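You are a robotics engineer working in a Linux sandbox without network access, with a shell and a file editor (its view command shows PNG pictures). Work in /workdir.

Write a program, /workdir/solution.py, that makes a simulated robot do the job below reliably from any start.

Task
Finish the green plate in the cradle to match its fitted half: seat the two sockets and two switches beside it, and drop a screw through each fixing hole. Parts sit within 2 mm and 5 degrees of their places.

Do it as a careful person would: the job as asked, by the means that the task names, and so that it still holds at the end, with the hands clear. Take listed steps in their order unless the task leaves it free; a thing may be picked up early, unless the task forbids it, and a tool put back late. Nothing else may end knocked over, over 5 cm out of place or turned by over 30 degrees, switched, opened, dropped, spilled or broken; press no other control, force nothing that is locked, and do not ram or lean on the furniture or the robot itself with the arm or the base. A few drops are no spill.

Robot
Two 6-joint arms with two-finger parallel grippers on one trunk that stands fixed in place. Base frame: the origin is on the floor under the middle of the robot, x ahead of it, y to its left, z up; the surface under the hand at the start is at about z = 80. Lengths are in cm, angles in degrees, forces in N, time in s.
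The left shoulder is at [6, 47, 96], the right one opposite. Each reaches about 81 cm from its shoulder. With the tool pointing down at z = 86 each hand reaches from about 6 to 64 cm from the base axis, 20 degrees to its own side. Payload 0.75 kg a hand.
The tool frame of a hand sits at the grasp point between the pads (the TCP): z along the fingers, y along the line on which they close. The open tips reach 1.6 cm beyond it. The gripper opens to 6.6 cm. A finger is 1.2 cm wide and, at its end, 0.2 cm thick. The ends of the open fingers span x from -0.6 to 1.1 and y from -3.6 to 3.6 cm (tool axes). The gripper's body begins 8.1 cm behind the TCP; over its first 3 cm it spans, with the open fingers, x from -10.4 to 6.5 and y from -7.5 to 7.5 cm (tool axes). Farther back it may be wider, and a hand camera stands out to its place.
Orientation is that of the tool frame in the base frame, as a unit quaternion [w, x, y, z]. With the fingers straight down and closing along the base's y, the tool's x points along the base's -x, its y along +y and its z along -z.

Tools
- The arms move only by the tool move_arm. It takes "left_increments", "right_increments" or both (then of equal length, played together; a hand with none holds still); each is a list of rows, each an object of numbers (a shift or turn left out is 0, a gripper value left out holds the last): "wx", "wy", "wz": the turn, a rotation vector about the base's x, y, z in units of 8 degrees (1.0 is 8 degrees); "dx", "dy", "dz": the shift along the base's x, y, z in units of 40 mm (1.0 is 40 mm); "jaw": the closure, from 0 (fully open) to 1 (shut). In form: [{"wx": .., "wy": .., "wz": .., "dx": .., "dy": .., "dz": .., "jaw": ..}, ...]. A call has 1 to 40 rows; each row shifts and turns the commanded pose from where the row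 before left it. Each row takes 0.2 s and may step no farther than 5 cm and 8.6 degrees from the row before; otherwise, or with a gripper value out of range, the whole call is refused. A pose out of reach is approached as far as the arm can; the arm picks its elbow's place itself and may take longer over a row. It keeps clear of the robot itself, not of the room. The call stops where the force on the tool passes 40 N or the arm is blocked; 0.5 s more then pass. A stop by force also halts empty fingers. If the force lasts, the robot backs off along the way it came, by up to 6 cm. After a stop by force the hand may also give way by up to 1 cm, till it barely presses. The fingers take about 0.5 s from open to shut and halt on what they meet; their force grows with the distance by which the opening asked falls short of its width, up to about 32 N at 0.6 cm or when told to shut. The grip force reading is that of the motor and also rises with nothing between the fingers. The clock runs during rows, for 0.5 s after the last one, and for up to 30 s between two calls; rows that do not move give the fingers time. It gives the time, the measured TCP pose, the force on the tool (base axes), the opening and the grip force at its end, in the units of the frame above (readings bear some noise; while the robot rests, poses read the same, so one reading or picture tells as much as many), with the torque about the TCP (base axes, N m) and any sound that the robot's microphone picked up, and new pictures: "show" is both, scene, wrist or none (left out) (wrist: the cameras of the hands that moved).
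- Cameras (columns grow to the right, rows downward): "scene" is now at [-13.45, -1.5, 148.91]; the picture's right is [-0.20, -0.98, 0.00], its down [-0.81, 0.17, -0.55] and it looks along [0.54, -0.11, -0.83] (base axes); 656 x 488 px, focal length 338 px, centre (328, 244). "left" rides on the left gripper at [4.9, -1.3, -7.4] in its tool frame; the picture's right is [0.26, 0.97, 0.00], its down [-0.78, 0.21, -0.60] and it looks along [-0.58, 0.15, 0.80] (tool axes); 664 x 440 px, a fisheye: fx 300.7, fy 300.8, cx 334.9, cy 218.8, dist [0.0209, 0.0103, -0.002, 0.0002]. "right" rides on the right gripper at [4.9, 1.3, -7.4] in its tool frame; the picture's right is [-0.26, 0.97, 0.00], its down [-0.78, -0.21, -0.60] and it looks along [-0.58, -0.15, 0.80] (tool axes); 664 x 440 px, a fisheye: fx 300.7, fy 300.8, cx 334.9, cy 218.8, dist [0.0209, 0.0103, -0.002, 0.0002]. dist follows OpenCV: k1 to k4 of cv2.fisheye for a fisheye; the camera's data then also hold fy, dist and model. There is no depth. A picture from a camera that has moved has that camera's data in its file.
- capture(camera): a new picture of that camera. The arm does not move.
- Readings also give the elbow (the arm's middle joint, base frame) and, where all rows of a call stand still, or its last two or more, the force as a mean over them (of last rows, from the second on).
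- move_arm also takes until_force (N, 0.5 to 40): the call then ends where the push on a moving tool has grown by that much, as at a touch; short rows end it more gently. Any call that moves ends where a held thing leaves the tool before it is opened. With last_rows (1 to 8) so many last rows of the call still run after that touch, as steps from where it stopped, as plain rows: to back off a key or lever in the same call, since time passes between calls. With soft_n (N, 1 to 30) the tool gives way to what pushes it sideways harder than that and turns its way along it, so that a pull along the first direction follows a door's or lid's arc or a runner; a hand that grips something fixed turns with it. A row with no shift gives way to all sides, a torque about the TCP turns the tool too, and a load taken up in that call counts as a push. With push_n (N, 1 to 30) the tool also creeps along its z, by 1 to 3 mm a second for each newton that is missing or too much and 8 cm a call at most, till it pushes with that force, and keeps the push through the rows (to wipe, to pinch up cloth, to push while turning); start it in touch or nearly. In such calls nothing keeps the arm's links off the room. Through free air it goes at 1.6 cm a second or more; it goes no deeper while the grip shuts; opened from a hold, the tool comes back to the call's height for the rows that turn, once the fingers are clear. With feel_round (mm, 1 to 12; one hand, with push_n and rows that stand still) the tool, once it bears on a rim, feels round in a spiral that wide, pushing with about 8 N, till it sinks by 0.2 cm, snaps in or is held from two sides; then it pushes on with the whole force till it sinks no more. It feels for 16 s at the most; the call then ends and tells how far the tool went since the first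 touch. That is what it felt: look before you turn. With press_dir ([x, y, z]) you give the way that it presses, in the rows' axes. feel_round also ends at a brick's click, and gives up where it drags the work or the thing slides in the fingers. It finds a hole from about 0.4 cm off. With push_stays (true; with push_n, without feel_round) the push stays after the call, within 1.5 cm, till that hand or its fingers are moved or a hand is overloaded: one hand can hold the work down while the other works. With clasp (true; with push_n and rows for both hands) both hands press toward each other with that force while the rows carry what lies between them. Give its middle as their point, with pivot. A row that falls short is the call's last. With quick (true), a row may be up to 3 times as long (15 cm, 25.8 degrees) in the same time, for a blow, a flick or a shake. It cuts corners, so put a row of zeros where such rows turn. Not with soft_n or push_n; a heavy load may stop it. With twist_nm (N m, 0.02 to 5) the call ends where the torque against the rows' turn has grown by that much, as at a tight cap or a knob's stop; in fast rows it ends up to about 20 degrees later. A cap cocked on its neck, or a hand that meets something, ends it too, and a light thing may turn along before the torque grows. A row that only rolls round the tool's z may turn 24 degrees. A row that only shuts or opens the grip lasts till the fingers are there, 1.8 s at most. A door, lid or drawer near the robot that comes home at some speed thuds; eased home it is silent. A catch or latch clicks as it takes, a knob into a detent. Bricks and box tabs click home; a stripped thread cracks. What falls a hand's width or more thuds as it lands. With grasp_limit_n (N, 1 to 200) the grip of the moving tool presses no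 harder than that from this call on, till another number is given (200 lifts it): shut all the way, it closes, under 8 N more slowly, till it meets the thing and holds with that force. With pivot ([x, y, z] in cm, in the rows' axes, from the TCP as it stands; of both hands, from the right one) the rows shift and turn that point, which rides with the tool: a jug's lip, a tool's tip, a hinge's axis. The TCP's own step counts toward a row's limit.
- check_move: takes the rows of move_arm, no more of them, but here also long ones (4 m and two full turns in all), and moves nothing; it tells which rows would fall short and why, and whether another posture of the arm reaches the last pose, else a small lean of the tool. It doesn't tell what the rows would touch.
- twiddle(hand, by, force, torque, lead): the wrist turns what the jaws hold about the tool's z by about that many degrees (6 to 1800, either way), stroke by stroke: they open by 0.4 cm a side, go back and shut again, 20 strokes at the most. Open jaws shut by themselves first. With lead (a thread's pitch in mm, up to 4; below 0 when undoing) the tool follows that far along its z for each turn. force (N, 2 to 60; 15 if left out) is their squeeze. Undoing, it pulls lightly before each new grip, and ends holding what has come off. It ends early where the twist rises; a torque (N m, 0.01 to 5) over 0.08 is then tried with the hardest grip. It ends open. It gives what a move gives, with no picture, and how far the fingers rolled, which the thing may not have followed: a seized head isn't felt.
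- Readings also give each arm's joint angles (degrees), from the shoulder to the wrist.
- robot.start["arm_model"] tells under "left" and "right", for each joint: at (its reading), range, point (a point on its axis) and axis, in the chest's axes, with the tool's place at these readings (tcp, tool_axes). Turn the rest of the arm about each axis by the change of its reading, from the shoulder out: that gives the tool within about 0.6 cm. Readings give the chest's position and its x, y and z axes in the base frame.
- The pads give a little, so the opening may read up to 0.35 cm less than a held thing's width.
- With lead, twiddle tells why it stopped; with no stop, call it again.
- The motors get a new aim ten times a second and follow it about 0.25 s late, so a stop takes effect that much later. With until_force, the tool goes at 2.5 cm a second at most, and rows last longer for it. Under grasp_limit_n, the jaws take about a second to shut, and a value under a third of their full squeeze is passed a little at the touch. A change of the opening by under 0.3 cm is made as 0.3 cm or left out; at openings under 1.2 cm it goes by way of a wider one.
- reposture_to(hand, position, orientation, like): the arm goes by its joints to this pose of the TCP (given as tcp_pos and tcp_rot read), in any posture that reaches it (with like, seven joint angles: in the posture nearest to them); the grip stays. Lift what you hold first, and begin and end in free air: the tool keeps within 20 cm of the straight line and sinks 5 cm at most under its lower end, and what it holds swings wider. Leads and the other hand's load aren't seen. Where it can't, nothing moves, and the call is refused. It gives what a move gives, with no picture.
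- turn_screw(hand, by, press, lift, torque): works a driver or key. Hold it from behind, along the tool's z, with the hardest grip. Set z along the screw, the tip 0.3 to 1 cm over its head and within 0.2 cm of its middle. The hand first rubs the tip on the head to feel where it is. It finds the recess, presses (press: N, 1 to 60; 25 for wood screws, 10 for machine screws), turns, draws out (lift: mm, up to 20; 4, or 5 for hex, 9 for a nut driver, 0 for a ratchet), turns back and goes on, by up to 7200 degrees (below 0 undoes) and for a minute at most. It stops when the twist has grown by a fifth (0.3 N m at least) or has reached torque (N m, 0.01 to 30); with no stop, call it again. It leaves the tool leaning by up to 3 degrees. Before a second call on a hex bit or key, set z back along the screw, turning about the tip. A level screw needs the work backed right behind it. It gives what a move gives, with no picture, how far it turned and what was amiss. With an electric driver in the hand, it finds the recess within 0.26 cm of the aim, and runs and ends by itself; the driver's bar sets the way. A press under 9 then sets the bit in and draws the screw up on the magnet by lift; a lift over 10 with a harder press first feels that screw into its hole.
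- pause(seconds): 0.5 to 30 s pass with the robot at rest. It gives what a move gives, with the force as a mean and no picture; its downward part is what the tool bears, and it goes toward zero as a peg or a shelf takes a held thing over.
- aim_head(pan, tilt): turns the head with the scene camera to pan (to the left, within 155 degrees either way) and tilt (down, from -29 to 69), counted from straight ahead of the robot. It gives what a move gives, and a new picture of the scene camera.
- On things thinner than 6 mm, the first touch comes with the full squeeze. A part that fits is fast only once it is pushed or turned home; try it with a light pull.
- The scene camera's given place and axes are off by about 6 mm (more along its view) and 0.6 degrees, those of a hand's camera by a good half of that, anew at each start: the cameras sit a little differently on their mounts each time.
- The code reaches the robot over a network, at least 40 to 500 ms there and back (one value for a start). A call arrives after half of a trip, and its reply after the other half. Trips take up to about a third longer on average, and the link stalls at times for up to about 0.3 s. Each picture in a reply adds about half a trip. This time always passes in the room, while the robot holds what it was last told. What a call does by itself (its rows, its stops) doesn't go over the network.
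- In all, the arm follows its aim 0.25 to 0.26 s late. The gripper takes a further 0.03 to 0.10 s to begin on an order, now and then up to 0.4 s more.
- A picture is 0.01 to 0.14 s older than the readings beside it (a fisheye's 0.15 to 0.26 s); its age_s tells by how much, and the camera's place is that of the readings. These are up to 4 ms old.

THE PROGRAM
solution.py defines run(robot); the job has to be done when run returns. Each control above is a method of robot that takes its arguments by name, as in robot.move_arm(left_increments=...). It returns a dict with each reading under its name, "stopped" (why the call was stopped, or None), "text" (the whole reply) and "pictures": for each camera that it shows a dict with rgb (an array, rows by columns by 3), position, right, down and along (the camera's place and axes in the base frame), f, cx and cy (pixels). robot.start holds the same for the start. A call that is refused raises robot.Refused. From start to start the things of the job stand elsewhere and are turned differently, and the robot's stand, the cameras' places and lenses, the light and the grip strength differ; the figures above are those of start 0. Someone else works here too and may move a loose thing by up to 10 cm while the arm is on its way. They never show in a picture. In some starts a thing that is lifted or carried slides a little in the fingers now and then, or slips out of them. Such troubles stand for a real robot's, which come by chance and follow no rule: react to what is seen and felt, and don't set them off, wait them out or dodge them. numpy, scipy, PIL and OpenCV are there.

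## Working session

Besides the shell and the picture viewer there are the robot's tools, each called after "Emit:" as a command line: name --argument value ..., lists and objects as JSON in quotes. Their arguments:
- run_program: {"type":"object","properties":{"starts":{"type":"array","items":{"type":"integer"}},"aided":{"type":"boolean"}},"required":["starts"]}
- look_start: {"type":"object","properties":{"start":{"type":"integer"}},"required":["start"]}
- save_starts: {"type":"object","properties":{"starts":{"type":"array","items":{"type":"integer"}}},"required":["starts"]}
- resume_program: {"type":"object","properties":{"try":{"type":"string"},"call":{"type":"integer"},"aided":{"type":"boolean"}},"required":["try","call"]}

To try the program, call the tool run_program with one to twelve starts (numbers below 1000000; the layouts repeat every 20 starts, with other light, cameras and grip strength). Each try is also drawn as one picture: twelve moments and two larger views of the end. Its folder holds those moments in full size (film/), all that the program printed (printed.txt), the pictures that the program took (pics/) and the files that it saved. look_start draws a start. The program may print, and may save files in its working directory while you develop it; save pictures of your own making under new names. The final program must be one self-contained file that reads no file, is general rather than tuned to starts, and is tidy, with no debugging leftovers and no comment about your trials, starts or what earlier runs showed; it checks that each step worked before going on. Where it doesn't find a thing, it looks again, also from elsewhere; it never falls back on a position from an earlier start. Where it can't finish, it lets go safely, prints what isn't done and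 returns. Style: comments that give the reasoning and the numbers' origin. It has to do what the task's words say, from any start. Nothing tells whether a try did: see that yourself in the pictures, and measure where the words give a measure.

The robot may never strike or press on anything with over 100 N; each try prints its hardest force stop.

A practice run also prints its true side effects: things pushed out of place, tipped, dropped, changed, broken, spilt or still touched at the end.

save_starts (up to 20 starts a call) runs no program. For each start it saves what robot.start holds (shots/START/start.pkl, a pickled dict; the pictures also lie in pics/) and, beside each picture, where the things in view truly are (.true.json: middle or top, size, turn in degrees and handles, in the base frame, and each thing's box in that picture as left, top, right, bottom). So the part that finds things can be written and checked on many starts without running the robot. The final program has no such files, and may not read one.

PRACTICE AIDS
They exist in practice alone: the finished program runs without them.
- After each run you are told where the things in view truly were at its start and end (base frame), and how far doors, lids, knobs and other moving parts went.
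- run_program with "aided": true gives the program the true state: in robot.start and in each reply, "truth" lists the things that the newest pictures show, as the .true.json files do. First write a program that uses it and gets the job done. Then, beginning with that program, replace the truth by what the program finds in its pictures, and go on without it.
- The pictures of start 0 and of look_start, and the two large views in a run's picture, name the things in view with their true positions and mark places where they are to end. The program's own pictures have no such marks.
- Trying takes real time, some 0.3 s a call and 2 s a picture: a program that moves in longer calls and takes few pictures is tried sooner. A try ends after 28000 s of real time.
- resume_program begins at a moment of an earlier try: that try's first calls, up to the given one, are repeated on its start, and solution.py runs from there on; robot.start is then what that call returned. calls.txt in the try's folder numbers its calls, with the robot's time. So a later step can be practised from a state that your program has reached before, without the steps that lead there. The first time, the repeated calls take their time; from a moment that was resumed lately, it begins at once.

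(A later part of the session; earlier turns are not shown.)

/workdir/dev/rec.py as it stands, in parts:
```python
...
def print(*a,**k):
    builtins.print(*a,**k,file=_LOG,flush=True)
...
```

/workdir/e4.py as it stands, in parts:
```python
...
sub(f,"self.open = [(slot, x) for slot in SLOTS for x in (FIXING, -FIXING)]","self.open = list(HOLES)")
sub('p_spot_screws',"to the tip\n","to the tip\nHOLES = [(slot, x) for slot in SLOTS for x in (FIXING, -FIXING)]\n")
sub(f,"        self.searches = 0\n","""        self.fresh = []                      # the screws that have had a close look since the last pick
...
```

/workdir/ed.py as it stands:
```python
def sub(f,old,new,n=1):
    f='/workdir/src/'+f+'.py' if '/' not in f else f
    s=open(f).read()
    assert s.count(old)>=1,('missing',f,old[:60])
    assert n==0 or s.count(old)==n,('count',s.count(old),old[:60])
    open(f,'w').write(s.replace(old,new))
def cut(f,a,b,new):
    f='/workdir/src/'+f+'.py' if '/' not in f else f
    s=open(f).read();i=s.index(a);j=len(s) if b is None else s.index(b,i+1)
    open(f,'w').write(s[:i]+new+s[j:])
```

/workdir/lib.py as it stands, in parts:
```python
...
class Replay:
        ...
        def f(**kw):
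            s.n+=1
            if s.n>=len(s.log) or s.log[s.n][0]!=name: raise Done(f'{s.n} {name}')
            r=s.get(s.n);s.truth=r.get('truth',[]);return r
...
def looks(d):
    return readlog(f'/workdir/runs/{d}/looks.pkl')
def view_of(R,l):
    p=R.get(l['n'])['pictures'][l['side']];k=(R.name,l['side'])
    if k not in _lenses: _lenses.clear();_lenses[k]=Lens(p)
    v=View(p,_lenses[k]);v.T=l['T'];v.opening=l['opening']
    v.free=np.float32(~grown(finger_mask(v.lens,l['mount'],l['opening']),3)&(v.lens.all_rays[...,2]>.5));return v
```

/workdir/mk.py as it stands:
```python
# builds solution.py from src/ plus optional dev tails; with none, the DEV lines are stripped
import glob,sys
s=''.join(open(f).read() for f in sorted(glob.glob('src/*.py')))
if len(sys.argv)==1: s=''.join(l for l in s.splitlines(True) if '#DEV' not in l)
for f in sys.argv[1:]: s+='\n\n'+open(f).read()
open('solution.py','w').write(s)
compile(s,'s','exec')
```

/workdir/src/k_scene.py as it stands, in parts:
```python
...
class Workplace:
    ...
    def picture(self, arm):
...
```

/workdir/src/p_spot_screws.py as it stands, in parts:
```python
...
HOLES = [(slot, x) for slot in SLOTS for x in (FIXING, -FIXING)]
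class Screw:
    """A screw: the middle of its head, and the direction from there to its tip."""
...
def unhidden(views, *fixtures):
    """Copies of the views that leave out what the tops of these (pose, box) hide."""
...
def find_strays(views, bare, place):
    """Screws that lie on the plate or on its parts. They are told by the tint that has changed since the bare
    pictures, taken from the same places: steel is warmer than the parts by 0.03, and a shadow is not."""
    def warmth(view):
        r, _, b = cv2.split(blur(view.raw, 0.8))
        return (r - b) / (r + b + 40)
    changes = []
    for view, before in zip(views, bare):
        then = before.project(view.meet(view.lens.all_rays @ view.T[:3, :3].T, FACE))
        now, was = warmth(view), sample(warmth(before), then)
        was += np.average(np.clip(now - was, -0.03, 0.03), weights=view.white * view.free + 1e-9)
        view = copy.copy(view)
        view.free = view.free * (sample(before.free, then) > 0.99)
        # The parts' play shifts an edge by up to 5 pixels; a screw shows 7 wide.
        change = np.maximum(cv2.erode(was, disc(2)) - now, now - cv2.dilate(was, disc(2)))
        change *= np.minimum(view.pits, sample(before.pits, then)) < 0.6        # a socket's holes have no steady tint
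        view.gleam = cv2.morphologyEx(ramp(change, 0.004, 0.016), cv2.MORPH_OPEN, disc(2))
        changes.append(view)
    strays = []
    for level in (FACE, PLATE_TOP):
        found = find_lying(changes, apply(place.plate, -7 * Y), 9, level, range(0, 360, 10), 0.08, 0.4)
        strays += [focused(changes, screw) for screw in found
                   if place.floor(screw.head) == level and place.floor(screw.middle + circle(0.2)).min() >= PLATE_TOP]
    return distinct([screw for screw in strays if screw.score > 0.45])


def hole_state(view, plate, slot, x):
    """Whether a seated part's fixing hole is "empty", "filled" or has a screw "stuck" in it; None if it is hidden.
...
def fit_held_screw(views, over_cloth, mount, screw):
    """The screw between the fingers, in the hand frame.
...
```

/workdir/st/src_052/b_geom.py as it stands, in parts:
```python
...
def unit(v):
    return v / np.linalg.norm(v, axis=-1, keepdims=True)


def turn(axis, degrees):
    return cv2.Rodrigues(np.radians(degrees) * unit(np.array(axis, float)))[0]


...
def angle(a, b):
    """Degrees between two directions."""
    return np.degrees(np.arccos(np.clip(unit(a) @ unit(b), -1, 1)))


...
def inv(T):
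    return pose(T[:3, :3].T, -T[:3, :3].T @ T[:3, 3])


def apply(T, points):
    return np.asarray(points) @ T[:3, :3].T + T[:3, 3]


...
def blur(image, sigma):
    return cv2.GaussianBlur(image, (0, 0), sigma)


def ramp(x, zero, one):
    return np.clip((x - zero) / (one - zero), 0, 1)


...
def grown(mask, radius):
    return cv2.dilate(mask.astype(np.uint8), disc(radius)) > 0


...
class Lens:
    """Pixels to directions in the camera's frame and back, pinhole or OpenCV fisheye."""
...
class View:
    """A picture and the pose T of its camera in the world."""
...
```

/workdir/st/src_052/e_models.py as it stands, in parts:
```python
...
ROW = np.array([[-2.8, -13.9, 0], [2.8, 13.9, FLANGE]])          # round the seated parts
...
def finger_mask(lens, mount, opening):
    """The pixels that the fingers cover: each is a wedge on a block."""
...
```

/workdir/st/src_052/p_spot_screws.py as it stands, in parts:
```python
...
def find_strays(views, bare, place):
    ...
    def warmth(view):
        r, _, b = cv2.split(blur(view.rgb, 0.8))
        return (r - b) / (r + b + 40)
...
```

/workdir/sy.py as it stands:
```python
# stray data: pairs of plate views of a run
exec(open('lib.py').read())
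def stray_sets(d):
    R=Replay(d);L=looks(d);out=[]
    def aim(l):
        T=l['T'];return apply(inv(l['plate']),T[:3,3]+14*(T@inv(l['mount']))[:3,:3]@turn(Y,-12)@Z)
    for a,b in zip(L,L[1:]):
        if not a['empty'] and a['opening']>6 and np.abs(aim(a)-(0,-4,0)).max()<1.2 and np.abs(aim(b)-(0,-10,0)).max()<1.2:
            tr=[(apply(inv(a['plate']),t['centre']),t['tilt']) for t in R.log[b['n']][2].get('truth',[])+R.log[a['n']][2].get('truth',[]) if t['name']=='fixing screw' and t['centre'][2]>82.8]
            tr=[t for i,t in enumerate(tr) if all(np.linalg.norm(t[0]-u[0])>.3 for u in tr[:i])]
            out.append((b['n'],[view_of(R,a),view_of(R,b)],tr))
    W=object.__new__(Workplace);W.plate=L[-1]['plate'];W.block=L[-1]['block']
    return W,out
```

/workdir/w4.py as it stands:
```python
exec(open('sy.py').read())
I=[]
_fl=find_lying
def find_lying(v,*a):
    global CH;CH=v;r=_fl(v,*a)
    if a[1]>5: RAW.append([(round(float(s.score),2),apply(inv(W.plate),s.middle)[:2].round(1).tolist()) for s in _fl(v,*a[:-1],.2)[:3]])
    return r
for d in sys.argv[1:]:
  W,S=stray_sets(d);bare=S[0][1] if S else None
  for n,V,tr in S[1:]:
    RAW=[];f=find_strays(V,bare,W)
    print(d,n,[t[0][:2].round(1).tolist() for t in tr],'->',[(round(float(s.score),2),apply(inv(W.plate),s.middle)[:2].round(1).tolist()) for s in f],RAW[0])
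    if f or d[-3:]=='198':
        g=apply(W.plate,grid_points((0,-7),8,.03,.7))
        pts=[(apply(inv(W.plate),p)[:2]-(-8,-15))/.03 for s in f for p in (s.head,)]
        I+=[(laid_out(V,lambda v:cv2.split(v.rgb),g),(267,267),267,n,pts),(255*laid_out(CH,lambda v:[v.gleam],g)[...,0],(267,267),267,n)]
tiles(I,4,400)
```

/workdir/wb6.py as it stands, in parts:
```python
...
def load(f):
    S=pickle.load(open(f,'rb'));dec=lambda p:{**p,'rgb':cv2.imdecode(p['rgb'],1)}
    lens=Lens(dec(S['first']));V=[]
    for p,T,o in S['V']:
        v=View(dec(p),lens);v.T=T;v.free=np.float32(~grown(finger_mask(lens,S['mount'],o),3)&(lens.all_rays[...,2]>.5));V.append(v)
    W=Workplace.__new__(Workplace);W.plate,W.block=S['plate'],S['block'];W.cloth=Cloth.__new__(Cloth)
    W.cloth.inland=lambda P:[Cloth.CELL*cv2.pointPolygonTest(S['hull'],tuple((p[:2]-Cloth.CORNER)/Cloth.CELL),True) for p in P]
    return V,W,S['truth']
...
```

```bash
cd /workdir && cat runs/046_start144/printed.txt | grep -v DROP | cut -c1-150 | head -40; cat > w4b.py <<'EOF'
exec(open('lib.py').read())
import json
d='046_start144';L=looks(d)
F=sorted(glob.glob(f'runs/{d}/pics/*right.png'),key=lambda f:int(os.path.basename(f).split('_')[0]))[1:]
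def pic(f): return {**json.load(open(f[:-3]+'json')),'rgb':cv2.imread(f)[...,::-1]}
lens=Lens(pic(F[0]))
def V(i):
    l=L[i];v=View(pic(F[i]),lens);assert np.linalg.norm(v.eye-l['T'][:3,3])<3;v.T=l['T']
    v.free=np.float32(~grown(finger_mask(v.lens,l['mount'],l['opening']),3)&(v.lens.all_rays[...,2]>.5));return v
def aim(l):
    T=l['T'];return apply(inv(l['plate']),T[:3,3]+14*(T@inv(l['mount']))[:3,:3]@turn(Y,-12)@Z)
W=object.__new__(Workplace);W.plate=L[-1]['plate'];W.block=L[-1]['block'];bare=None
for i,(a,b) in enumerate(zip(L,L[1:])):
    if a['opening']>6 and np.abs(aim(a)-(0,-4,0)).max()<1.2 and np.abs(aim(b)-(0,-10,0)).max()<1.2:
        vs=[V(i),V(i+1)]
        if bare is None: bare=vs;continue
        print(b['n'],[(round(float(s.score),2),apply(inv(W.plate),s.middle)[:2].round(1).tolist()) for s in find_strays(vs,bare,W)])
EOF
python3 w4b.py;  python3 w4.py $(ls -d runs/05[23]* | cut -c6- | grep -v "199\|163")
```

```text
030_start144_206 [ 0.01 -0.01  0.  ]
27 a screw is not down in its hole
  true [([-7.3, -17.9, -2.7], 85)]
80 a screw is not down in its hole
90 review 7 [] [(0.47, [-1.8, -2.2, 0.8])]
  true [([-7.3, -17.9, -2.7], 85), ([-1.6, -1.5, 0.7], 85)]
162 a screw is not down in its hole
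  true [([6.5, 0.3, -2.7], 85), ([-7.3, -17.9, -2.7], 85), ([5.1, -4.6, -2.4], 109)]
  true [([6.5, 0.3, -2.7], 85), ([-7.3, -17.9, -2.7], 85), ([5.1, -4.6, -2.4], 109)]
259 a screw is not down in its hole
  true [([-2.3, -4.7, 0.7], 85), ([-7.3, -17.9, -2.7], 85), ([5.1, -4.6, -2.4], 109)]
  true [([-2.3, -4.7, 0.7], 85), ([6.5, 0.3, -2.7], 85), ([-7.3, -17.9, -2.7], 85), ([5.1, -4.6, -2.4], 109)]
  true [([-2.2, -4.7, 0.7], 85), ([6.5, 0.3, -2.7], 85), ([5.1, -4.6, -2.4], 109)]
407 a screw is not down in its hole
  true [([-2.2, -4.7, 0.7], 85), ([5.5, -5.5, -2.7], 85), ([5.1, -4.5, -2.3], 109)]
427 the fingers missed a screw
  true [([-2.2, -4.7, 0.7], 85), ([6.0, -9.1, -2.7], 85)]
516 a screw is not down in its hole
  true [([-2.2, -4.7, 0.7], 85), ([-1.8, -8.6, 0.8], 74)]
  true [([-2.2, -4.7, 0.7], 85), ([-1.8, -8.6, 0.8], 74)]
565 no loose screw was in view
597 review 3 [] [(0.44, [-0.6, -8.0, 0.8])]
  true [([-2.2, -4.7, 0.7], 85), ([-1.8, -8.6, 0.8], 74)]
597 no loose screw was in view
  true [([-2.2, -4.7, 0.7], 85)]
680 no loose screw was in view
698 the fingers missed a screw
725 the fingers missed a screw
741 the fingers missed a screw
756 the fingers missed a screw
771 the fingers missed a screw
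  true [([-2.2, -4.7, 0.7], 85)]
812 no loose screw was in view
gave up no loose screw was in view
VERDICT (2, [(2.3, -11.63, []), (-2.3, -11.63, [])])
37 []
90 [(0.6, [-1.4, -1.5])]
172 []
233 []
269 [(0.78, [-2.1, -4.7])]
297 [(0.76, [-2.1, -4.7])]
383 [(0.74, [-2.1, -4.6])]
417 [(0.75, [-2.1, -4.6])]
440 [(0.75, [-2.1, -4.6])]
526 [(0.75, [-2.0, -4.6]), (0.67, [-1.5, -8.6])]
565 [(0.75, [-2.0, -4.6]), (0.65, [-1.6, -8.6])]
597 [(0.75, [-2.0, -4.6]), (0.66, [-1.6, -8.6])]
680 [(0.73, [-2.0, -4.6])]
812 [(0.76, [-2.1, -4.6])]
052_start180 430 [] -> [] [(0.32, [-2.4, -6.0]), (0.32, [1.7, -1.8]), (0.3, [1.9, -7.9])]
052_start182 414 [] -> [] [(0.21, [2.8, -2.0])]
052_start182 563 [] -> [] [(0.37, [7.8, -15.9]), (0.34, [6.9, -14.7]), (0.33, [6.1, -14.0])]
052_start182 567 [] -> [] [(0.34, [0.4, -1.3]), (0.34, [6.8, -14.7]), (0.33, [6.1, -14.0])]
052_start183 426 [] -> [] [(0.41, [-3.7, -8.8]), (0.36, [-3.6, -9.5]), (0.35, [-3.7, -12.4])]
052_start185 425 [] -> [] [(0.25, [-2.0, -11.1]), (0.25, [-1.8, -8.4]), (0.24, [-2.5, -5.9])]
052_start186 414 [] -> [] []
052_start186 485 [] -> [] [(0.22, [-0.9, -11.3]), (0.21, [-1.9, -1.7]), (0.2, [-1.5, -2.4])]
052_start188 628 [] -> [] [(0.27, [-1.7, -2.4]), (0.27, [1.5, -2.4]), (0.26, [-2.4, -3.0])]
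052_start192 527 [] -> [] [(0.42, [1.2, 0.4]), (0.41, [1.9, 0.8]), (0.39, [8.2, 0.7])]
052_start193 393 [] -> [] []
053_start184 361 [] -> [] [(0.26, [-2.3, -2.9]), (0.26, [-1.6, -2.3]), (0.26, [-2.7, -5.3])]
053_start184 529 [] -> [] [(0.28, [-3.1, -11.6]), (0.27, [-2.3, -3.0]), (0.27, [-2.1, -12.3])]
053_start194 496 [] -> [] [(0.27, [-2.8, -7.9]), (0.26, [-1.7, -8.4])]
053_start195 381 [] -> [] [(0.54, [5.2, -3.4]), (0.46, [6.3, -1.0]), (0.45, [8.5, 1.9])]
053_start196 385 [] -> [] [(0.22, [-2.6, -6.5]), (0.22, [-2.3, -3.0]), (0.21, [-2.7, -1.9])]
053_start197 492 [] -> [] [(0.37, [-0.5, -11.1]), (0.34, [7.0, -7.4]), (0.32, [8.0, -7.0])]
053_start197 543 [] -> [] [(0.43, [-2.0, 1.0]), (0.34, [-2.4, -6.4]), (0.34, [7.0, -7.3])]
053_start197 607 [] -> [] [(0.38, [0.1, -4.4]), (0.31, [7.0, -7.3]), (0.31, [-1.5, -4.1])]
053_start198 561 [] -> [(0.57, [1.9, -2.4])] [(0.55, [2.0, -2.5]), (0.49, [1.6, -3.5]), (0.47, [1.6, -1.8])]
053_start198 582 [] -> [] [(0.41, [1.4, -3.6]), (0.38, [-1.3, -0.9]), (0.37, [1.6, -1.9])]
053_start198 586 [] -> [] [(0.34, [1.7, -8.2]), (0.31, [2.8, -5.5]), (0.29, [1.8, -6.1])]
```

```bash
cd /workdir && python3 - <<'EOF'
from ed import *
sub('b_geom','''        self.raw = np.asarray(picture["rgb"], np.float32)
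        # What is burnt out has lost the cast already.
        self.rgb = self.raw * (1 + (lens.gains - 1) * ramp(np.minimum.reduce(cv2.split(self.raw)), 255, 215)[..., None])''','''        raw = np.asarray(picture["rgb"], np.float32)
        # What is burnt out has lost the cast already.
        self.rgb = raw * (1 + (lens.gains - 1) * ramp(np.minimum.reduce(cv2.split(raw)), 255, 250 / lens.gains.max() ** 2)[..., None])''')
sub('p_spot_screws','r, _, b = cv2.split(blur(view.raw, 0.8))','r, _, b = cv2.split(blur(view.rgb, 0.8))')
EOF
python3 w4b.py;  python3 w4.py $(ls -d runs/05[23]* runs/047* | cut -c6- | grep -v "199\|163\|167")
```

```text
37 []
90 [(0.6, [-1.4, -1.5])]
172 []
233 []
269 [(0.78, [-2.1, -4.7])]
297 [(0.76, [-2.1, -4.7])]
383 [(0.75, [-2.1, -4.6])]
417 [(0.75, [-2.1, -4.6])]
440 [(0.75, [-2.1, -4.6])]
526 [(0.75, [-2.0, -4.6]), (0.67, [-1.5, -8.6])]
565 [(0.75, [-2.0, -4.6]), (0.66, [-1.6, -8.6])]
597 [(0.75, [-2.0, -4.6]), (0.66, [-1.6, -8.6])]
680 [(0.75, [-2.0, -4.6])]
812 [(0.76, [-2.1, -4.6])]
047_start161 508 [] -> [] [(0.28, [3.7, -1.7]), (0.27, [-2.3, -5.1]), (0.26, [-2.3, -7.4])]
047_start164 504 [] -> [] [(0.22, [-1.8, -11.2]), (0.21, [2.7, -11.9]), (0.21, [-2.8, -11.7])]
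047_start169 368 [] -> [] [(0.25, [-2.3, -6.4]), (0.24, [-1.8, -5.6]), (0.22, [-2.2, -7.6])]
047_start169 389 [] -> [] [(0.25, [-2.6, -6.4]), (0.24, [-2.6, -8.8]), (0.23, [-2.2, -7.6])]
047_start169 493 [] -> [] [(0.26, [-2.3, -11.0]), (0.26, [-2.3, -12.3]), (0.26, [-1.6, -11.6])]
047_start171 408 [] -> [] [(0.2, [-2.2, -1.8])]
047_start174 503 [] -> [] [(0.38, [-0.3, 2.0]), (0.32, [-0.6, 1.2]), (0.31, [1.8, -0.4])]
047_start178 577 [] -> [] [(0.31, [-2.0, -7.6]), (0.28, [-2.9, -11.6]), (0.27, [-2.3, -3.1])]
052_start180 430 [] -> [] [(0.33, [1.3, -15.7]), (0.32, [7.9, -13.7]), (0.31, [1.9, -15.2])]
052_start182 414 [] -> [] [(0.33, [2.8, -1.1]), (0.31, [2.8, -3.5]), (0.29, [2.2, -2.2])]
052_start182 563 [] -> [] [(0.25, [-2.1, -12.3]), (0.24, [-2.1, -11.1]), (0.22, [-3.1, -11.8])]
052_start182 567 [] -> [] [(0.26, [-2.7, -11.2]), (0.24, [-2.1, -12.3]), (0.21, [-3.1, -11.8])]
052_start183 426 [] -> [] [(0.41, [-3.7, -8.8]), (0.36, [-3.6, -9.5]), (0.35, [-3.7, -12.4])]
052_start185 425 [] -> [] [(0.22, [-2.6, -6.4]), (0.21, [-2.2, -5.3])]
052_start186 414 [] -> [] [(0.3, [-2.8, -10.0]), (0.28, [-2.8, -12.8]), (0.27, [-2.9, -9.3])]
052_start186 485 [] -> [] [(0.3, [-1.9, -2.8]), (0.27, [-2.7, -1.7]), (0.25, [-2.4, -6.5])]
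052_start188 628 [] -> [] [(0.27, [-1.7, -2.4]), (0.27, [1.5, -2.4]), (0.26, [-1.8, -5.8])]
052_start192 527 [] -> [] []
052_start193 393 [] -> [] [(0.25, [-2.6, -6.4]), (0.24, [-2.5, -5.7]), (0.23, [-1.7, -5.8])]
053_start184 361 [] -> [] [(0.26, [-2.3, -2.9]), (0.26, [-1.6, -2.3]), (0.26, [-2.7, -5.3])]
053_start184 529 [] -> [] [(0.28, [-3.1, -11.6]), (0.27, [-2.0, -12.2]), (0.27, [-2.3, -3.0])]
053_start194 496 [] -> [] []
053_start195 381 [] -> [] [(0.51, [8.5, 1.9]), (0.46, [5.3, -2.5]), (0.44, [7.7, 2.0])]
053_start196 385 [] -> [] [(0.21, [-2.3, -3.0]), (0.2, [-2.6, -6.5]), (0.2, [-2.7, -1.9])]
053_start197 492 [] -> [] [(0.35, [-0.5, -11.1]), (0.33, [7.0, -7.3]), (0.32, [8.0, -7.0])]
053_start197 543 [] -> [] [(0.43, [-2.0, 1.0]), (0.34, [-2.4, -6.4]), (0.34, [7.0, -7.3])]
053_start197 607 [] -> [] [(0.38, [0.1, -4.4]), (0.32, [-1.7, -4.1]), (0.31, [7.0, -7.3])]
053_start198 561 [] -> [] [(0.28, [2.8, -2.2]), (0.27, [-2.3, -6.5]), (0.27, [-2.0, -8.7])]
053_start198 582 [] -> [] [(0.28, [-2.3, -8.2]), (0.27, [-2.2, -3.0]), (0.27, [-2.3, -6.5])]
053_start198 586 [] -> [] [(0.27, [-2.3, -6.5]), (0.26, [2.4, -3.0]), (0.26, [1.8, -2.0])]
```

```bash
cd /workdir && python3 - <<'EOF'
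from ed import *
sub('b_geom','''        # What is burnt out has lost the cast already.
        self.rgb = raw * (1 + (lens.gains - 1) * ramp(np.minimum.reduce(cv2.split(raw)), 255, 250 / lens.gains.max() ** 2)[..., None])''','''        # A white loses its cast by itself, from where its first colour burns out to where the last does.
        cast = ramp(np.minimum.reduce(cv2.split(raw)), 255, 250 / lens.gains.max() ** 2)
        self.rgb = raw * (1 + (lens.gains - 1) * cast[..., None])''')
sub('p_spot_screws','if screw.score > 0.45])','if screw.score > 0.5])')
EOF
cat > wb7.py <<'EOF'
exec(open('sy.py').read())
import collections
for d in sys.argv[1:]:
    W,S=stray_sets(d);out=[]
    for n,V,tr in (S[0],S[-1]):
        out.append(dict(collections.Counter(str(hole_state(v,W.plate,*h)) for v in V for h in HOLES)))
    # held screws
    R=Replay(d);L={l['n']:l for l in looks(d)};import re;E=[]
    for line in open(f'runs/{d}/log.txt'):
        m=re.match(r'  held (\d+) \[(.*?)\] slant (\S+) lean (\S+)',line)
        if not m: continue
        n=int(m[1]);head=np.array(m[2].split(),float);old=Screw(head,unit(turn(Y,float(m[3]))@Z+np.radians(float(m[4]))*Y),0)
        ns=sorted(k for k in L if k<=n)[-3:];V=[view_of(R,L[k]) for k in ns];mo=L[n]['mount'];H=V[2].T@inv(mo)
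        sc=fit_held_screw(V[:2],*unhidden(V[2:],(W.plate,ROW)),mo,Screw(head,unit(-H[2,:3]*(1,0,1)),0))
        t=[t['tilt'] for k in ns[::-1] for t in R.log[k][2]['truth'] if t['name']=='fixing screw' and t['centre'][2]>84.5]
        e=lambda s:round(angle(H[:3,:3]@s.axis,-Z))
        E.append(f"{t[0] if t else '?'}:{e(old)}/{e(sc)}({int(100*np.linalg.norm(sc.tip-old.tip))})")
    print(d[-3:],out,' '.join(E),V[0].rgb.dtype)
EOF
ls -d runs/05[23]* | cut -c6- | grep -v "199" | OMP_NUM_THREADS=1 xargs -P2 -n7 python3 wb7.py
```

```text
  state -2.33 2.3 dot 0.51 width 0.38
  state -2.33 -2.3 dot 0.72 width 0.32
  state -5.85 2.3 dot 0.54 width 0.34
  state -5.85 -2.3 dot 0.66 width 0.32
  state -8.11 2.3 dot 0.61 width 0.34
  state -8.11 -2.3 dot 0.63 width 0.32
  state -11.63 2.3 dot 0.56 width 0.34
  state -2.33 -2.3 dot 0.51 width 0.34
  state -5.85 -2.3 dot 0.59 width 0.34
  state -8.11 2.3 dot 0.47 width 0.34
  state -8.11 -2.3 dot 0.69 width 0.34
  state -11.63 2.3 dot 0.61 width 0.32
  state -11.63 -2.3 dot 0.67 width 0.32
  state -2.33 2.3 dot 0.03 width 0.5
  state -2.33 -2.3 dot -0.05 width 0.62
  state -5.85 2.3 dot -0.09 width 0.54
  state -5.85 -2.3 dot 0.07 width 0.42
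  state -8.11 2.3 dot -0.08 width 0.54
  state -8.11 -2.3 dot -0.14 width 0.44
  state -11.63 2.3 dot -0.15 width 0.5
  state -11.63 -2.3 dot -0.21 width 0.44
  state -2.33 -2.3 dot -0.03 width 0.52
  state -5.85 2.3 dot 0.05 width 0.5
  state -5.85 -2.3 dot -0.02 width 0.56
  state -8.11 2.3 dot 0.09 width 0.52
  state -8.11 -2.3 dot 0.02 width 0.56
  state -11.63 2.3 dot -0.15 width 0.54
  state -11.63 -2.3 dot -0.06 width 0.54
193 [{'empty': 13, 'None': 3}, {'filled': 15, 'None': 1}] 4:5/5(0) 3:6/5(0) 2:5/4(3) 4:5/5(2) 5:5/5(0) 2:2/2(2) 5:5/5(0) 3:3/2(1) float32
  state -2.33 2.3 dot 0.5 width 0.36
  state -2.33 -2.3 dot 0.65 width 0.32
  state -5.85 2.3 dot 0.5 width 0.34
  state -5.85 -2.3 dot 0.68 width 0.34
  state -8.11 2.3 dot 0.5 width 0.34
  state -8.11 -2.3 dot 0.58 width 0.32
  state -11.63 2.3 dot 0.54 width 0.34
  state -2.33 -2.3 dot 0.48 width 0.34
  state -5.85 -2.3 dot 0.59 width 0.32
  state -8.11 2.3 dot 0.42 width 0.34
  state -8.11 -2.3 dot 0.63 width 0.3
  state -11.63 2.3 dot 0.61 width 0.34
  state -11.63 -2.3 dot 0.69 width 0.32
  state -2.33 2.3 dot -0.02 width 0.54
  state -2.33 -2.3 dot -0.13 width 0.68
  state -5.85 2.3 dot -0.07 width 0.54
  state -5.85 -2.3 dot -0.12 width 0.54
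  state -8.11 2.3 dot -0.05 width 0.5
  state -11.63 2.3 dot -0.2 width 0.52
  state -2.33 -2.3 dot -0.09 width 0.52
  state -5.85 -2.3 dot -0.07 width 0.54
  state -8.11 2.3 dot -0.05 width 0.52
  state -8.11 -2.3 dot 0.08 width 0.48
  state -11.63 2.3 dot -0.14 width 0.62
  state -11.63 -2.3 dot 0.04 width 0.54
184 [{'empty': 13, 'None': 3}, {'filled': 12, 'None': 4}] 1:2/2(1) 1:1/2(2) 4:5/5(0) 4:3/4(2) 5:4/4(0) 13:15/15(0) 3:6/6(0) 1:1/2(2) 4:4/3(1) 3:2/2(0) float32
  state -2.33 2.3 dot 0.59 width 0.34
  state -2.33 -2.3 dot 0.67 width 0.32
  state -5.85 2.3 dot 0.57 width 0.34
  state -5.85 -2.3 dot 0.71 width 0.32
  state -8.11 2.3 dot 0.6 width 0.34
  state -11.63 2.3 dot 0.58 width 0.34
  state -2.33 -2.3 dot 0.5 width 0.34
  state -5.85 2.3 dot 0.6 width 0.32
  state -5.85 -2.3 dot 0.62 width 0.32
  state -8.11 2.3 dot 0.54 width 0.34
  state -8.11 -2.3 dot 0.56 width 0.34
  state -11.63 2.3 dot 0.62 width 0.32
  state -11.63 -2.3 dot 0.69 width 0.34
  state -2.33 2.3 dot -0.03 width 0.52
  state -2.33 -2.3 dot -0.05 width 0.6
  state -5.85 2.3 dot -0.04 width 0.54
  state -5.85 -2.3 dot -0.04 width 0.54
  state -8.11 2.3 dot -0.19 width 0.6
  state -11.63 2.3 dot -0.18 width 0.52
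  state -2.33 -2.3 dot -0.05 width 0.52
  state -5.85 2.3 dot -0.04 width 0.52
  state -5.85 -2.3 dot 0.02 width 0.54
  state -8.11 2.3 dot -0.05 width 0.54
  state -8.11 -2.3 dot -0.07 width 0.64
  state -11.63 2.3 dot -0.09 width 0.56
  state -11.63 -2.3 dot 0.02 width 0.56
194 [{'empty': 13, 'None': 3}, {'filled': 13, 'None': 3}] 2:2/3(1) 5:5/5(2) 5:4/6(4) 1:2/2(0) 4:5/4(1) 1:3/3(0) 3:0/0(0) 3:3/4(2) float32
  state -2.33 2.3 dot 0.48 width 0.34
  state -2.33 -2.3 dot 0.67 width 0.34
  state -5.85 2.3 dot 0.49 width 0.34
  state -5.85 -2.3 dot 0.61 width 0.34
  state -8.11 2.3 dot 0.55 width 0.34
  state -8.11 -2.3 dot 0.56 width 0.34
  state -11.63 2.3 dot 0.5 width 0.32
  state -11.63 -2.3 dot 0.51 width 0.32
  state -2.33 2.3 dot 0.46 width 0.3
  state -2.33 -2.3 dot 0.48 width 0.34
  state -5.85 -2.3 dot 0.53 width 0.32
  state -8.11 2.3 dot 0.47 width 0.36
  state -8.11 -2.3 dot 0.61 width 0.34
  state -11.63 2.3 dot 0.57 width 0.34
  state -11.63 -2.3 dot 0.66 width 0.34
  state -2.33 2.3 dot 0.01 width 0.5
  state -2.33 -2.3 dot -0.06 width 0.6
  state -5.85 2.3 dot -0.01 width 0.5
  state -5.85 -2.3 dot -0.02 width 0.48
  state -8.11 2.3 dot -0.0 width 0.32
  state -8.11 -2.3 dot 0.07 width 0.4
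  state -11.63 2.3 dot -0.11 width 0.42
  state -11.63 -2.3 dot -0.12 width 0.44
  state -2.33 2.3 dot 0.03 width 0.46
  state -2.33 -2.3 dot 0.03 width 0.52
  state -5.85 -2.3 dot 0.08 width 0.52
  state -8.11 2.3 dot -0.05 width 0.52
  state -8.11 -2.3 dot -0.07 width 0.58
  state -11.63 2.3 dot -0.03 width 0.56
  state -11.63 -2.3 dot -0.1 width 0.56
195 [{'empty': 15, 'None': 1}, {'filled': 13, 'stuck': 2, 'None': 1}] 5:6/7(2) 4:5/6(2) 5:8/6(5) 1:2/2(0) 5:5/5(2) 3:5/4(1) 1:5/4(1) 1:3/5(4) float32
  state -2.33 2.3 dot 0.66 width 0.34
  state -2.33 -2.3 dot 0.74 width 0.34
  state -5.85 2.3 dot 0.66 width 0.34
  state -5.85 -2.3 dot 0.77 width 0.34
  state -8.11 2.3 dot 0.69 width 0.34
  state -11.63 2.3 dot 0.65 width 0.34
  state -2.33 -2.3 dot 0.6 width 0.36
  state -5.85 2.3 dot 0.65 width 0.34
  state -5.85 -2.3 dot 0.7 width 0.34
  state -8.11 2.3 dot 0.62 width 0.34
  state -8.11 -2.3 dot 0.74 width 0.34
  state -11.63 2.3 dot 0.69 width 0.32
  state -11.63 -2.3 dot 0.77 width 0.34
  state -2.33 2.3 dot -0.09 width 0.54
  state -2.33 -2.3 dot -0.18 width 0.62
  state -5.85 2.3 dot -0.01 width 0.5
  state -5.85 -2.3 dot 0.01 width 0.56
  state -8.11 2.3 dot -0.07 width 0.54
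  state -11.63 2.3 dot -0.19 width 0.52
  state -2.33 -2.3 dot -0.06 width 0.56
  state -5.85 -2.3 dot -0.1 width 0.62
  state -8.11 2.3 dot -0.06 width 0.6
  state -8.11 -2.3 dot -0.02 width 0.58
  state -11.63 2.3 dot -0.14 width 0.54
  state -11.63 -2.3 dot -0.11 width 0.6
196 [{'empty': 13, 'None': 3}, {'filled': 12, 'None': 4}] 5:6/6(3) 4:4/4(0) 4:5/5(0) 2:3/3(5) 0:0/1(3) 3:2/2(0) 3:2/3(2) 1:1/1(1) float32
  state -2.33 2.3 dot 0.44 width 0.34
  state -2.33 -2.3 dot 0.62 width 0.28
  state -5.85 2.3 dot 0.47 width 0.34
  state -5.85 -2.3 dot 0.62 width 0.32
  state -8.11 2.3 dot 0.5 width 0.32
  state -8.11 -2.3 dot 0.5 width 0.32
  state -11.63 2.3 dot 0.44 width 0.32
  state -2.33 -2.3 dot 0.39 width 0.34
  state -5.85 -2.3 dot 0.5 width 0.3
  state -8.11 2.3 dot 0.37 width 0.32
  state -8.11 -2.3 dot 0.54 width 0.32
  state -11.63 2.3 dot 0.51 width 0.34
  state -11.63 -2.3 dot 0.57 width 0.34
  state -2.33 2.3 dot -0.06 width 0.58
  state -2.33 -2.3 dot -0.0 width 0.58
  state -5.85 2.3 dot -0.08 width 0.58
  state -5.85 -2.3 dot -0.0 width 0.54
  state -8.11 2.3 dot -0.02 width 0.46
  state -8.11 -2.3 dot -0.06 width 0.58
  state -11.63 2.3 dot -0.12 width 0.52
  state -2.33 -2.3 dot -0.06 width 0.48
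  state -5.85 -2.3 dot -0.06 width 0.52
  state -8.11 2.3 dot -0.03 width 0.52
  state -8.11 -2.3 dot 0.04 width 0.5
  state -11.63 2.3 dot -0.05 width 0.58
  state -11.63 -2.3 dot 0.02 width 0.52
197 [{'empty': 13, 'None': 3}, {'filled': 13, 'None': 3}] 2:3/3(2) 3:2/2(0) 6:4/4(0) 4:4/4(1) 5:4/4(0) 1:0/0(0) 3:3/2(4) 2:5/5(2) 10:11/11(0) 2:4/4(0) float32
  state -2.33 2.3 dot 0.59 width 0.32
  state -2.33 -2.3 dot 0.63 width 0.34
  state -5.85 2.3 dot 0.53 width 0.34
  state -5.85 -2.3 dot 0.7 width 0.32
  state -8.11 2.3 dot 0.6 width 0.32
  state -11.63 2.3 dot 0.54 width 0.32
  state -2.33 -2.3 dot 0.47 width 0.3
  state -5.85 2.3 dot 0.51 width 0.32
  state -5.85 -2.3 dot 0.61 width 0.32
  state -8.11 2.3 dot 0.49 width 0.3
  state -8.11 -2.3 dot 0.63 width 0.34
  state -11.63 2.3 dot 0.6 width 0.3
  state -11.63 -2.3 dot 0.66 width 0.3
  state -2.33 2.3 dot 0.01 width 0.52
  state -2.33 -2.3 dot -0.03 width 0.64
  state -5.85 2.3 dot -0.05 width 0.54
  state -5.85 -2.3 dot -0.07 width 0.6
  state -8.11 2.3 dot 0.01 width 0.5
  state -11.63 2.3 dot -0.1 width 0.54
  state -2.33 -2.3 dot -0.03 width 0.52
  state -5.85 2.3 dot 0.0 width 0.52
  state -5.85 -2.3 dot -0.05 width 0.64
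  state -8.11 2.3 dot -0.0 width 0.52
  state -8.11 -2.3 dot -0.07 width 0.64
  state -11.63 2.3 dot -0.05 width 0.54
  state -11.63 -2.3 dot -0.04 width 0.54
198 [{'empty': 13, 'None': 3}, {'filled': 13, 'None': 3}] 0:2/2(0) 5:6/5(2) 3:4/3(0) 2:4/5(0) 1:2/1(2) 3:6/6(0) 7:9/9(0) 4:6/6(0) float32
  state -2.33 2.3 dot 0.56 width 0.34
  state -2.33 -2.3 dot 0.64 width 0.32
  state -5.85 2.3 dot 0.56 width 0.32
  state -5.85 -2.3 dot 0.65 width 0.3
  state -8.11 2.3 dot 0.52 width 0.28
  state -11.63 2.3 dot 0.48 width 0.32
  state -2.33 -2.3 dot 0.45 width 0.34
  state -5.85 2.3 dot 0.51 width 0.34
  state -5.85 -2.3 dot 0.57 width 0.32
  state -8.11 2.3 dot 0.48 width 0.32
  state -8.11 -2.3 dot 0.58 width 0.32
  state -11.63 2.3 dot 0.56 width 0.32
  state -11.63 -2.3 dot 0.62 width 0.32
  state -2.33 2.3 dot -0.0 width 0.54
  state -2.33 -2.3 dot 0.01 width 0.58
  state -5.85 2.3 dot -0.08 width 0.58
  state -5.85 -2.3 dot -0.07 width 0.58
  state -8.11 2.3 dot -0.09 width 0.52
  state -11.63 2.3 dot -0.09 width 0.5
  state -5.85 2.3 dot -0.03 width 0.5
  state -5.85 -2.3 dot -0.08 width 0.54
  state -8.11 2.3 dot -0.01 width 0.5
  state -8.11 -2.3 dot -0.04 width 0.54
  state -11.63 2.3 dot -0.06 width 0.52
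  state -11.63 -2.3 dot -0.01 width 0.5
180 [{'empty': 13, 'None': 3}, {'filled': 12, 'None': 4}] 4:4/4(0) 5:5/5(3) 3:4/4(0) 3:4/4(0) 3:4/4(1) 3:4/3(0) 5:5/4(5) 4:5/4(0) float32
  state -2.33 2.3 dot 0.5 width 0.34
  state -2.33 -2.3 dot 0.65 width 0.36
  state -5.85 2.3 dot 0.55 width 0.34
  state -5.85 -2.3 dot 0.67 width 0.34
  state -8.11 2.3 dot 0.57 width 0.34
  state -11.63 2.3 dot 0.54 width 0.34
  state -2.33 -2.3 dot 0.51 width 0.34
  state -5.85 -2.3 dot 0.63 width 0.34
  state -8.11 2.3 dot 0.5 width 0.34
  state -8.11 -2.3 dot 0.65 width 0.32
  state -11.63 2.3 dot 0.62 width 0.32
  state -11.63 -2.3 dot 0.67 width 0.32
  state -2.33 2.3 dot -0.02 width 0.5
  state -2.33 -2.3 dot 0.05 width 0.56
  state -5.85 2.3 dot -0.13 width 0.62
  state -5.85 -2.3 dot -0.03 width 0.56
  state -8.11 2.3 dot -0.11 width 0.56
  state -11.63 2.3 dot -0.16 width 0.5
  state -2.33 -2.3 dot -0.09 width 0.52
  state -5.85 -2.3 dot -0.02 width 0.54
  state -8.11 2.3 dot 0.02 width 0.5
  state -8.11 -2.3 dot 0.03 width 0.56
  state -11.63 2.3 dot -0.1 width 0.56
  state -11.63 -2.3 dot -0.01 width 0.5
182 [{'empty': 12, 'None': 4}, {'filled': 12, 'None': 4}] 3:4/4(2) 1:4/3(2) 4:5/5(1) 1:3/2(1) 0:2/2(2) 6:5/5(1) 10:10/11(2) 9:8/8(0) 13:16/72(162) 14:15/15(0) 13:15/15(0) 10:8/8(0) 5:5/5(0) 21:20/20(0) 15:10/11(3) 11:9/9(0) float32
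  state -2.33 2.3 dot 0.67 width 0.34
  state -2.33 -2.3 dot 0.75 width 0.34
  state -5.85 2.3 dot 0.69 width 0.34
  state -5.85 -2.3 dot 0.75 width 0.34
  state -8.11 2.3 dot 0.66 width 0.32
  state -8.11 -2.3 dot 0.72 width 0.34
  state -11.63 2.3 dot 0.63 width 0.32
  state -11.63 -2.3 dot 0.62 width 0.34
  state -2.33 -2.3 dot 0.54 width 0.34
  state -5.85 -2.3 dot 0.64 width 0.34
  state -8.11 2.3 dot 0.66 width 0.34
  state -8.11 -2.3 dot 0.7 width 0.34
  state -11.63 2.3 dot 0.71 width 0.32
  state -11.63 -2.3 dot 0.78 width 0.34
  state -2.33 2.3 dot -0.1 width 0.58
  state -2.33 -2.3 dot -0.1 width 0.62
  state -5.85 2.3 dot -0.13 width 0.56
  state -5.85 -2.3 dot -0.19 width 0.62
  state -8.11 2.3 dot -0.11 width 0.56
  state -8.11 -2.3 dot -0.15 width 0.64
  state -11.63 2.3 dot -0.19 width 0.54
  state -11.63 -2.3 dot -0.27 width 0.16
  state -2.33 -2.3 dot -0.03 width 0.54
  state -5.85 -2.3 dot -0.06 width 0.56
  state -8.11 2.3 dot -0.07 width 0.6
  state -8.11 -2.3 dot -0.06 width 0.56
  state -11.63 2.3 dot -0.1 width 0.54
  state -11.63 -2.3 dot -0.21 width 0.66
183 [{'empty': 14, 'None': 2}, {'filled': 13, 'stuck': 1, 'None': 2}] 1:3/3(0) 0:2/2(0) 3:4/4(1) 2:3/2(3) 1:1/1(0) 1:0/0(0) 4:4/4(0) 3:5/5(0) 0:2/3(2) float32
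  state -2.33 2.3 dot 0.52 width 0.34
  state -2.33 -2.3 dot 0.68 width 0.32
  state -5.85 2.3 dot 0.55 width 0.32
  state -5.85 -2.3 dot 0.66 width 0.34
  state -8.11 2.3 dot 0.54 width 0.32
  state -8.11 -2.3 dot 0.58 width 0.34
  state -11.63 2.3 dot 0.53 width 0.34
  state -2.33 -2.3 dot 0.46 width 0.32
  state -5.85 -2.3 dot 0.56 width 0.34
  state -8.11 2.3 dot 0.43 width 0.34
  state -8.11 -2.3 dot 0.62 width 0.34
  state -11.63 2.3 dot 0.6 width 0.34
  state -11.63 -2.3 dot 0.66 width 0.32
  state -2.33 2.3 dot -0.05 width 0.54
  state -2.33 -2.3 dot -0.03 width 0.6
  state -5.85 2.3 dot -0.07 width 0.52
  state -5.85 -2.3 dot -0.1 width 0.6
  state -8.11 2.3 dot -0.0 width 0.5
  state -8.11 -2.3 dot -0.11 width 0.58
  state -11.63 2.3 dot -0.14 width 0.56
  state -2.33 -2.3 dot 0.01 width 0.54
  state -5.85 -2.3 dot -0.04 width 0.54
  state -8.11 2.3 dot 0.03 width 0.5
  state -8.11 -2.3 dot 0.01 width 0.5
  state -11.63 2.3 dot -0.1 width 0.58
  state -11.63 -2.3 dot -0.01 width 0.54
185 [{'empty': 13, 'None': 3}, {'filled': 13, 'None': 3}] 2:2/2(0) 1:2/2(0) 3:49/49(0) 4:5/5(0) 1:1/2(0) 4:5/5(0) 5:9/9(0) 3:4/4(2) 6:3/3(0) float32
  state -2.33 2.3 dot 0.46 width 0.34
  state -2.33 -2.3 dot 0.66 width 0.34
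  state -5.85 2.3 dot 0.5 width 0.34
  state -5.85 -2.3 dot 0.64 width 0.34
  state -8.11 2.3 dot 0.52 width 0.34
  state -8.11 -2.3 dot 0.58 width 0.34
  state -11.63 2.3 dot 0.54 width 0.34
  state -2.33 -2.3 dot 0.48 width 0.34
  state -5.85 -2.3 dot 0.54 width 0.34
  state -8.11 2.3 dot 0.43 width 0.36
  state -8.11 -2.3 dot 0.62 width 0.34
  state -11.63 2.3 dot 0.58 width 0.32
  state -11.63 -2.3 dot 0.64 width 0.32
  state -2.33 2.3 dot -0.09 width 0.54
  state -2.33 -2.3 dot -0.02 width 0.62
  state -5.85 2.3 dot -0.09 width 0.58
  state -5.85 -2.3 dot -0.01 width 0.52
  state -8.11 2.3 dot -0.09 width 0.58
  state -8.11 -2.3 dot -0.09 width 0.52
  state -11.63 2.3 dot -0.18 width 0.54
  state -11.63 -2.3 dot -0.22 width 0.52
  state -2.33 -2.3 dot -0.07 width 0.54
  state -5.85 -2.3 dot -0.07 width 0.56
  state -8.11 2.3 dot -0.06 width 0.54
  state -8.11 -2.3 dot -0.04 width 0.54
  state -11.63 2.3 dot -0.13 width 0.56
  state -11.63 -2.3 dot -0.11 width 0.62
186 [{'empty': 13, 'None': 3}, {'filled': 14, 'None': 2}] 5:5/5(0) 4:6/5(3) 5:5/5(0) 0:1/1(0) 1:2/3(1) 4:4/4(1) 5:4/3(2) 5:2/2(0) float32
  state -2.33 2.3 dot 0.49 width 0.32
  state -2.33 -2.3 dot 0.61 width 0.32
  state -5.85 2.3 dot 0.5 width 0.34
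  state -5.85 -2.3 dot 0.73 width 0.32
  state -8.11 2.3 dot 0.55 width 0.32
  state -11.63 2.3 dot 0.51 width 0.32
  state -2.33 -2.3 dot 0.39 width 0.34
  state -5.85 2.3 dot 0.46 width 0.32
  state -5.85 -2.3 dot 0.51 width 0.32
  state -8.11 2.3 dot 0.47 width 0.32
  state -8.11 -2.3 dot 0.61 width 0.32
  state -11.63 2.3 dot 0.53 width 0.32
  state -11.63 -2.3 dot 0.72 width 0.3
  state -2.33 2.3 dot -0.1 width 0.58
  state -2.33 -2.3 dot -0.01 width 0.48
  state -5.85 2.3 dot -0.05 width 0.58
  state -5.85 -2.3 dot -0.07 width 0.56
  state -8.11 2.3 dot -0.1 width 0.6
  state -8.11 -2.3 dot -0.09 width 0.56
  state -11.63 2.3 dot -0.17 width 0.58
  state -2.33 -2.3 dot -0.12 width 0.52
  state -5.85 -2.3 dot -0.06 width 0.54
  state -8.11 2.3 dot -0.08 width 0.54
  state -8.11 -2.3 dot -0.07 width 0.54
  state -11.63 2.3 dot -0.07 width 0.6
  state -11.63 -2.3 dot -0.12 width 0.6
188 [{'empty': 13, 'None': 3}, {'filled': 13, 'None': 3}] 5:5/6(4) 4:4/4(0) 2:3/2(3) 2:3/2(4) 2:1/1(1) 0:0/0(1) 13:10/10(1) 11:12/11(3) 11:12/12(1) 11:12/11(2) 9:10/11(2) 9:8/9(1) 40:39/37(33) 20:21/21(2) 1:2/2(0) float32
  state -2.33 2.3 dot 0.61 width 0.34
  state -2.33 -2.3 dot 0.74 width 0.34
  state -5.85 2.3 dot 0.63 width 0.32
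  state -5.85 -2.3 dot 0.73 width 0.34
  state -8.11 2.3 dot 0.68 width 0.34
  state -8.11 -2.3 dot 0.69 width 0.32
  state -11.63 2.3 dot 0.61 width 0.32
  state -2.33 -2.3 dot 0.55 width 0.32
  state -5.85 2.3 dot 0.58 width 0.34
  state -5.85 -2.3 dot 0.67 width 0.34
  state -8.11 2.3 dot 0.57 width 0.32
  state -8.11 -2.3 dot 0.75 width 0.32
  state -11.63 2.3 dot 0.69 width 0.32
  state -11.63 -2.3 dot 0.74 width 0.32
  state -2.33 2.3 dot -0.03 width 0.54
  state -2.33 -2.3 dot 0.03 width 0.52
  state -5.85 2.3 dot -0.12 width 0.56
  state -5.85 -2.3 dot -0.11 width 0.58
  state -8.11 2.3 dot -0.06 width 0.52
  state -8.11 -2.3 dot -0.15 width 0.64
  state -11.63 2.3 dot -0.17 width 0.5
  state -11.63 -2.3 dot -0.23 width 0.42
  state -2.33 -2.3 dot -0.08 width 0.52
  state -5.85 2.3 dot 0.03 width 0.54
  state -5.85 -2.3 dot -0.07 width 0.56
  state -8.11 2.3 dot -0.03 width 0.56
  state -8.11 -2.3 dot 0.03 width 0.5
  state -11.63 2.3 dot -0.15 width 0.56
  state -11.63 -2.3 dot -0.06 width 0.6
192 [{'empty': 14, 'None': 2}, {'filled': 15, 'None': 1}] 5:5/5(0) 3:2/2(0) 3:5/5(0) 3:4/4(2) 5:5/5(3) 2:2/2(0) 5:4/4(0) 8:6/6(0) float32
```

```bash
cd /workdir && python3 mk.py && python3 lint.py; wc -l solution.py; python3 mk.py dev/rec.py dev/t_full.py && wc -l solution.py && ls runs | tail -3 && df -h /workdir | tail -1
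```

```text
attrs only stored []
long []
2558 solution.py
2659 solution.py
053_start197
053_start198
053_start199
/dev/vda        252G  8.0G   74G  10% /
```

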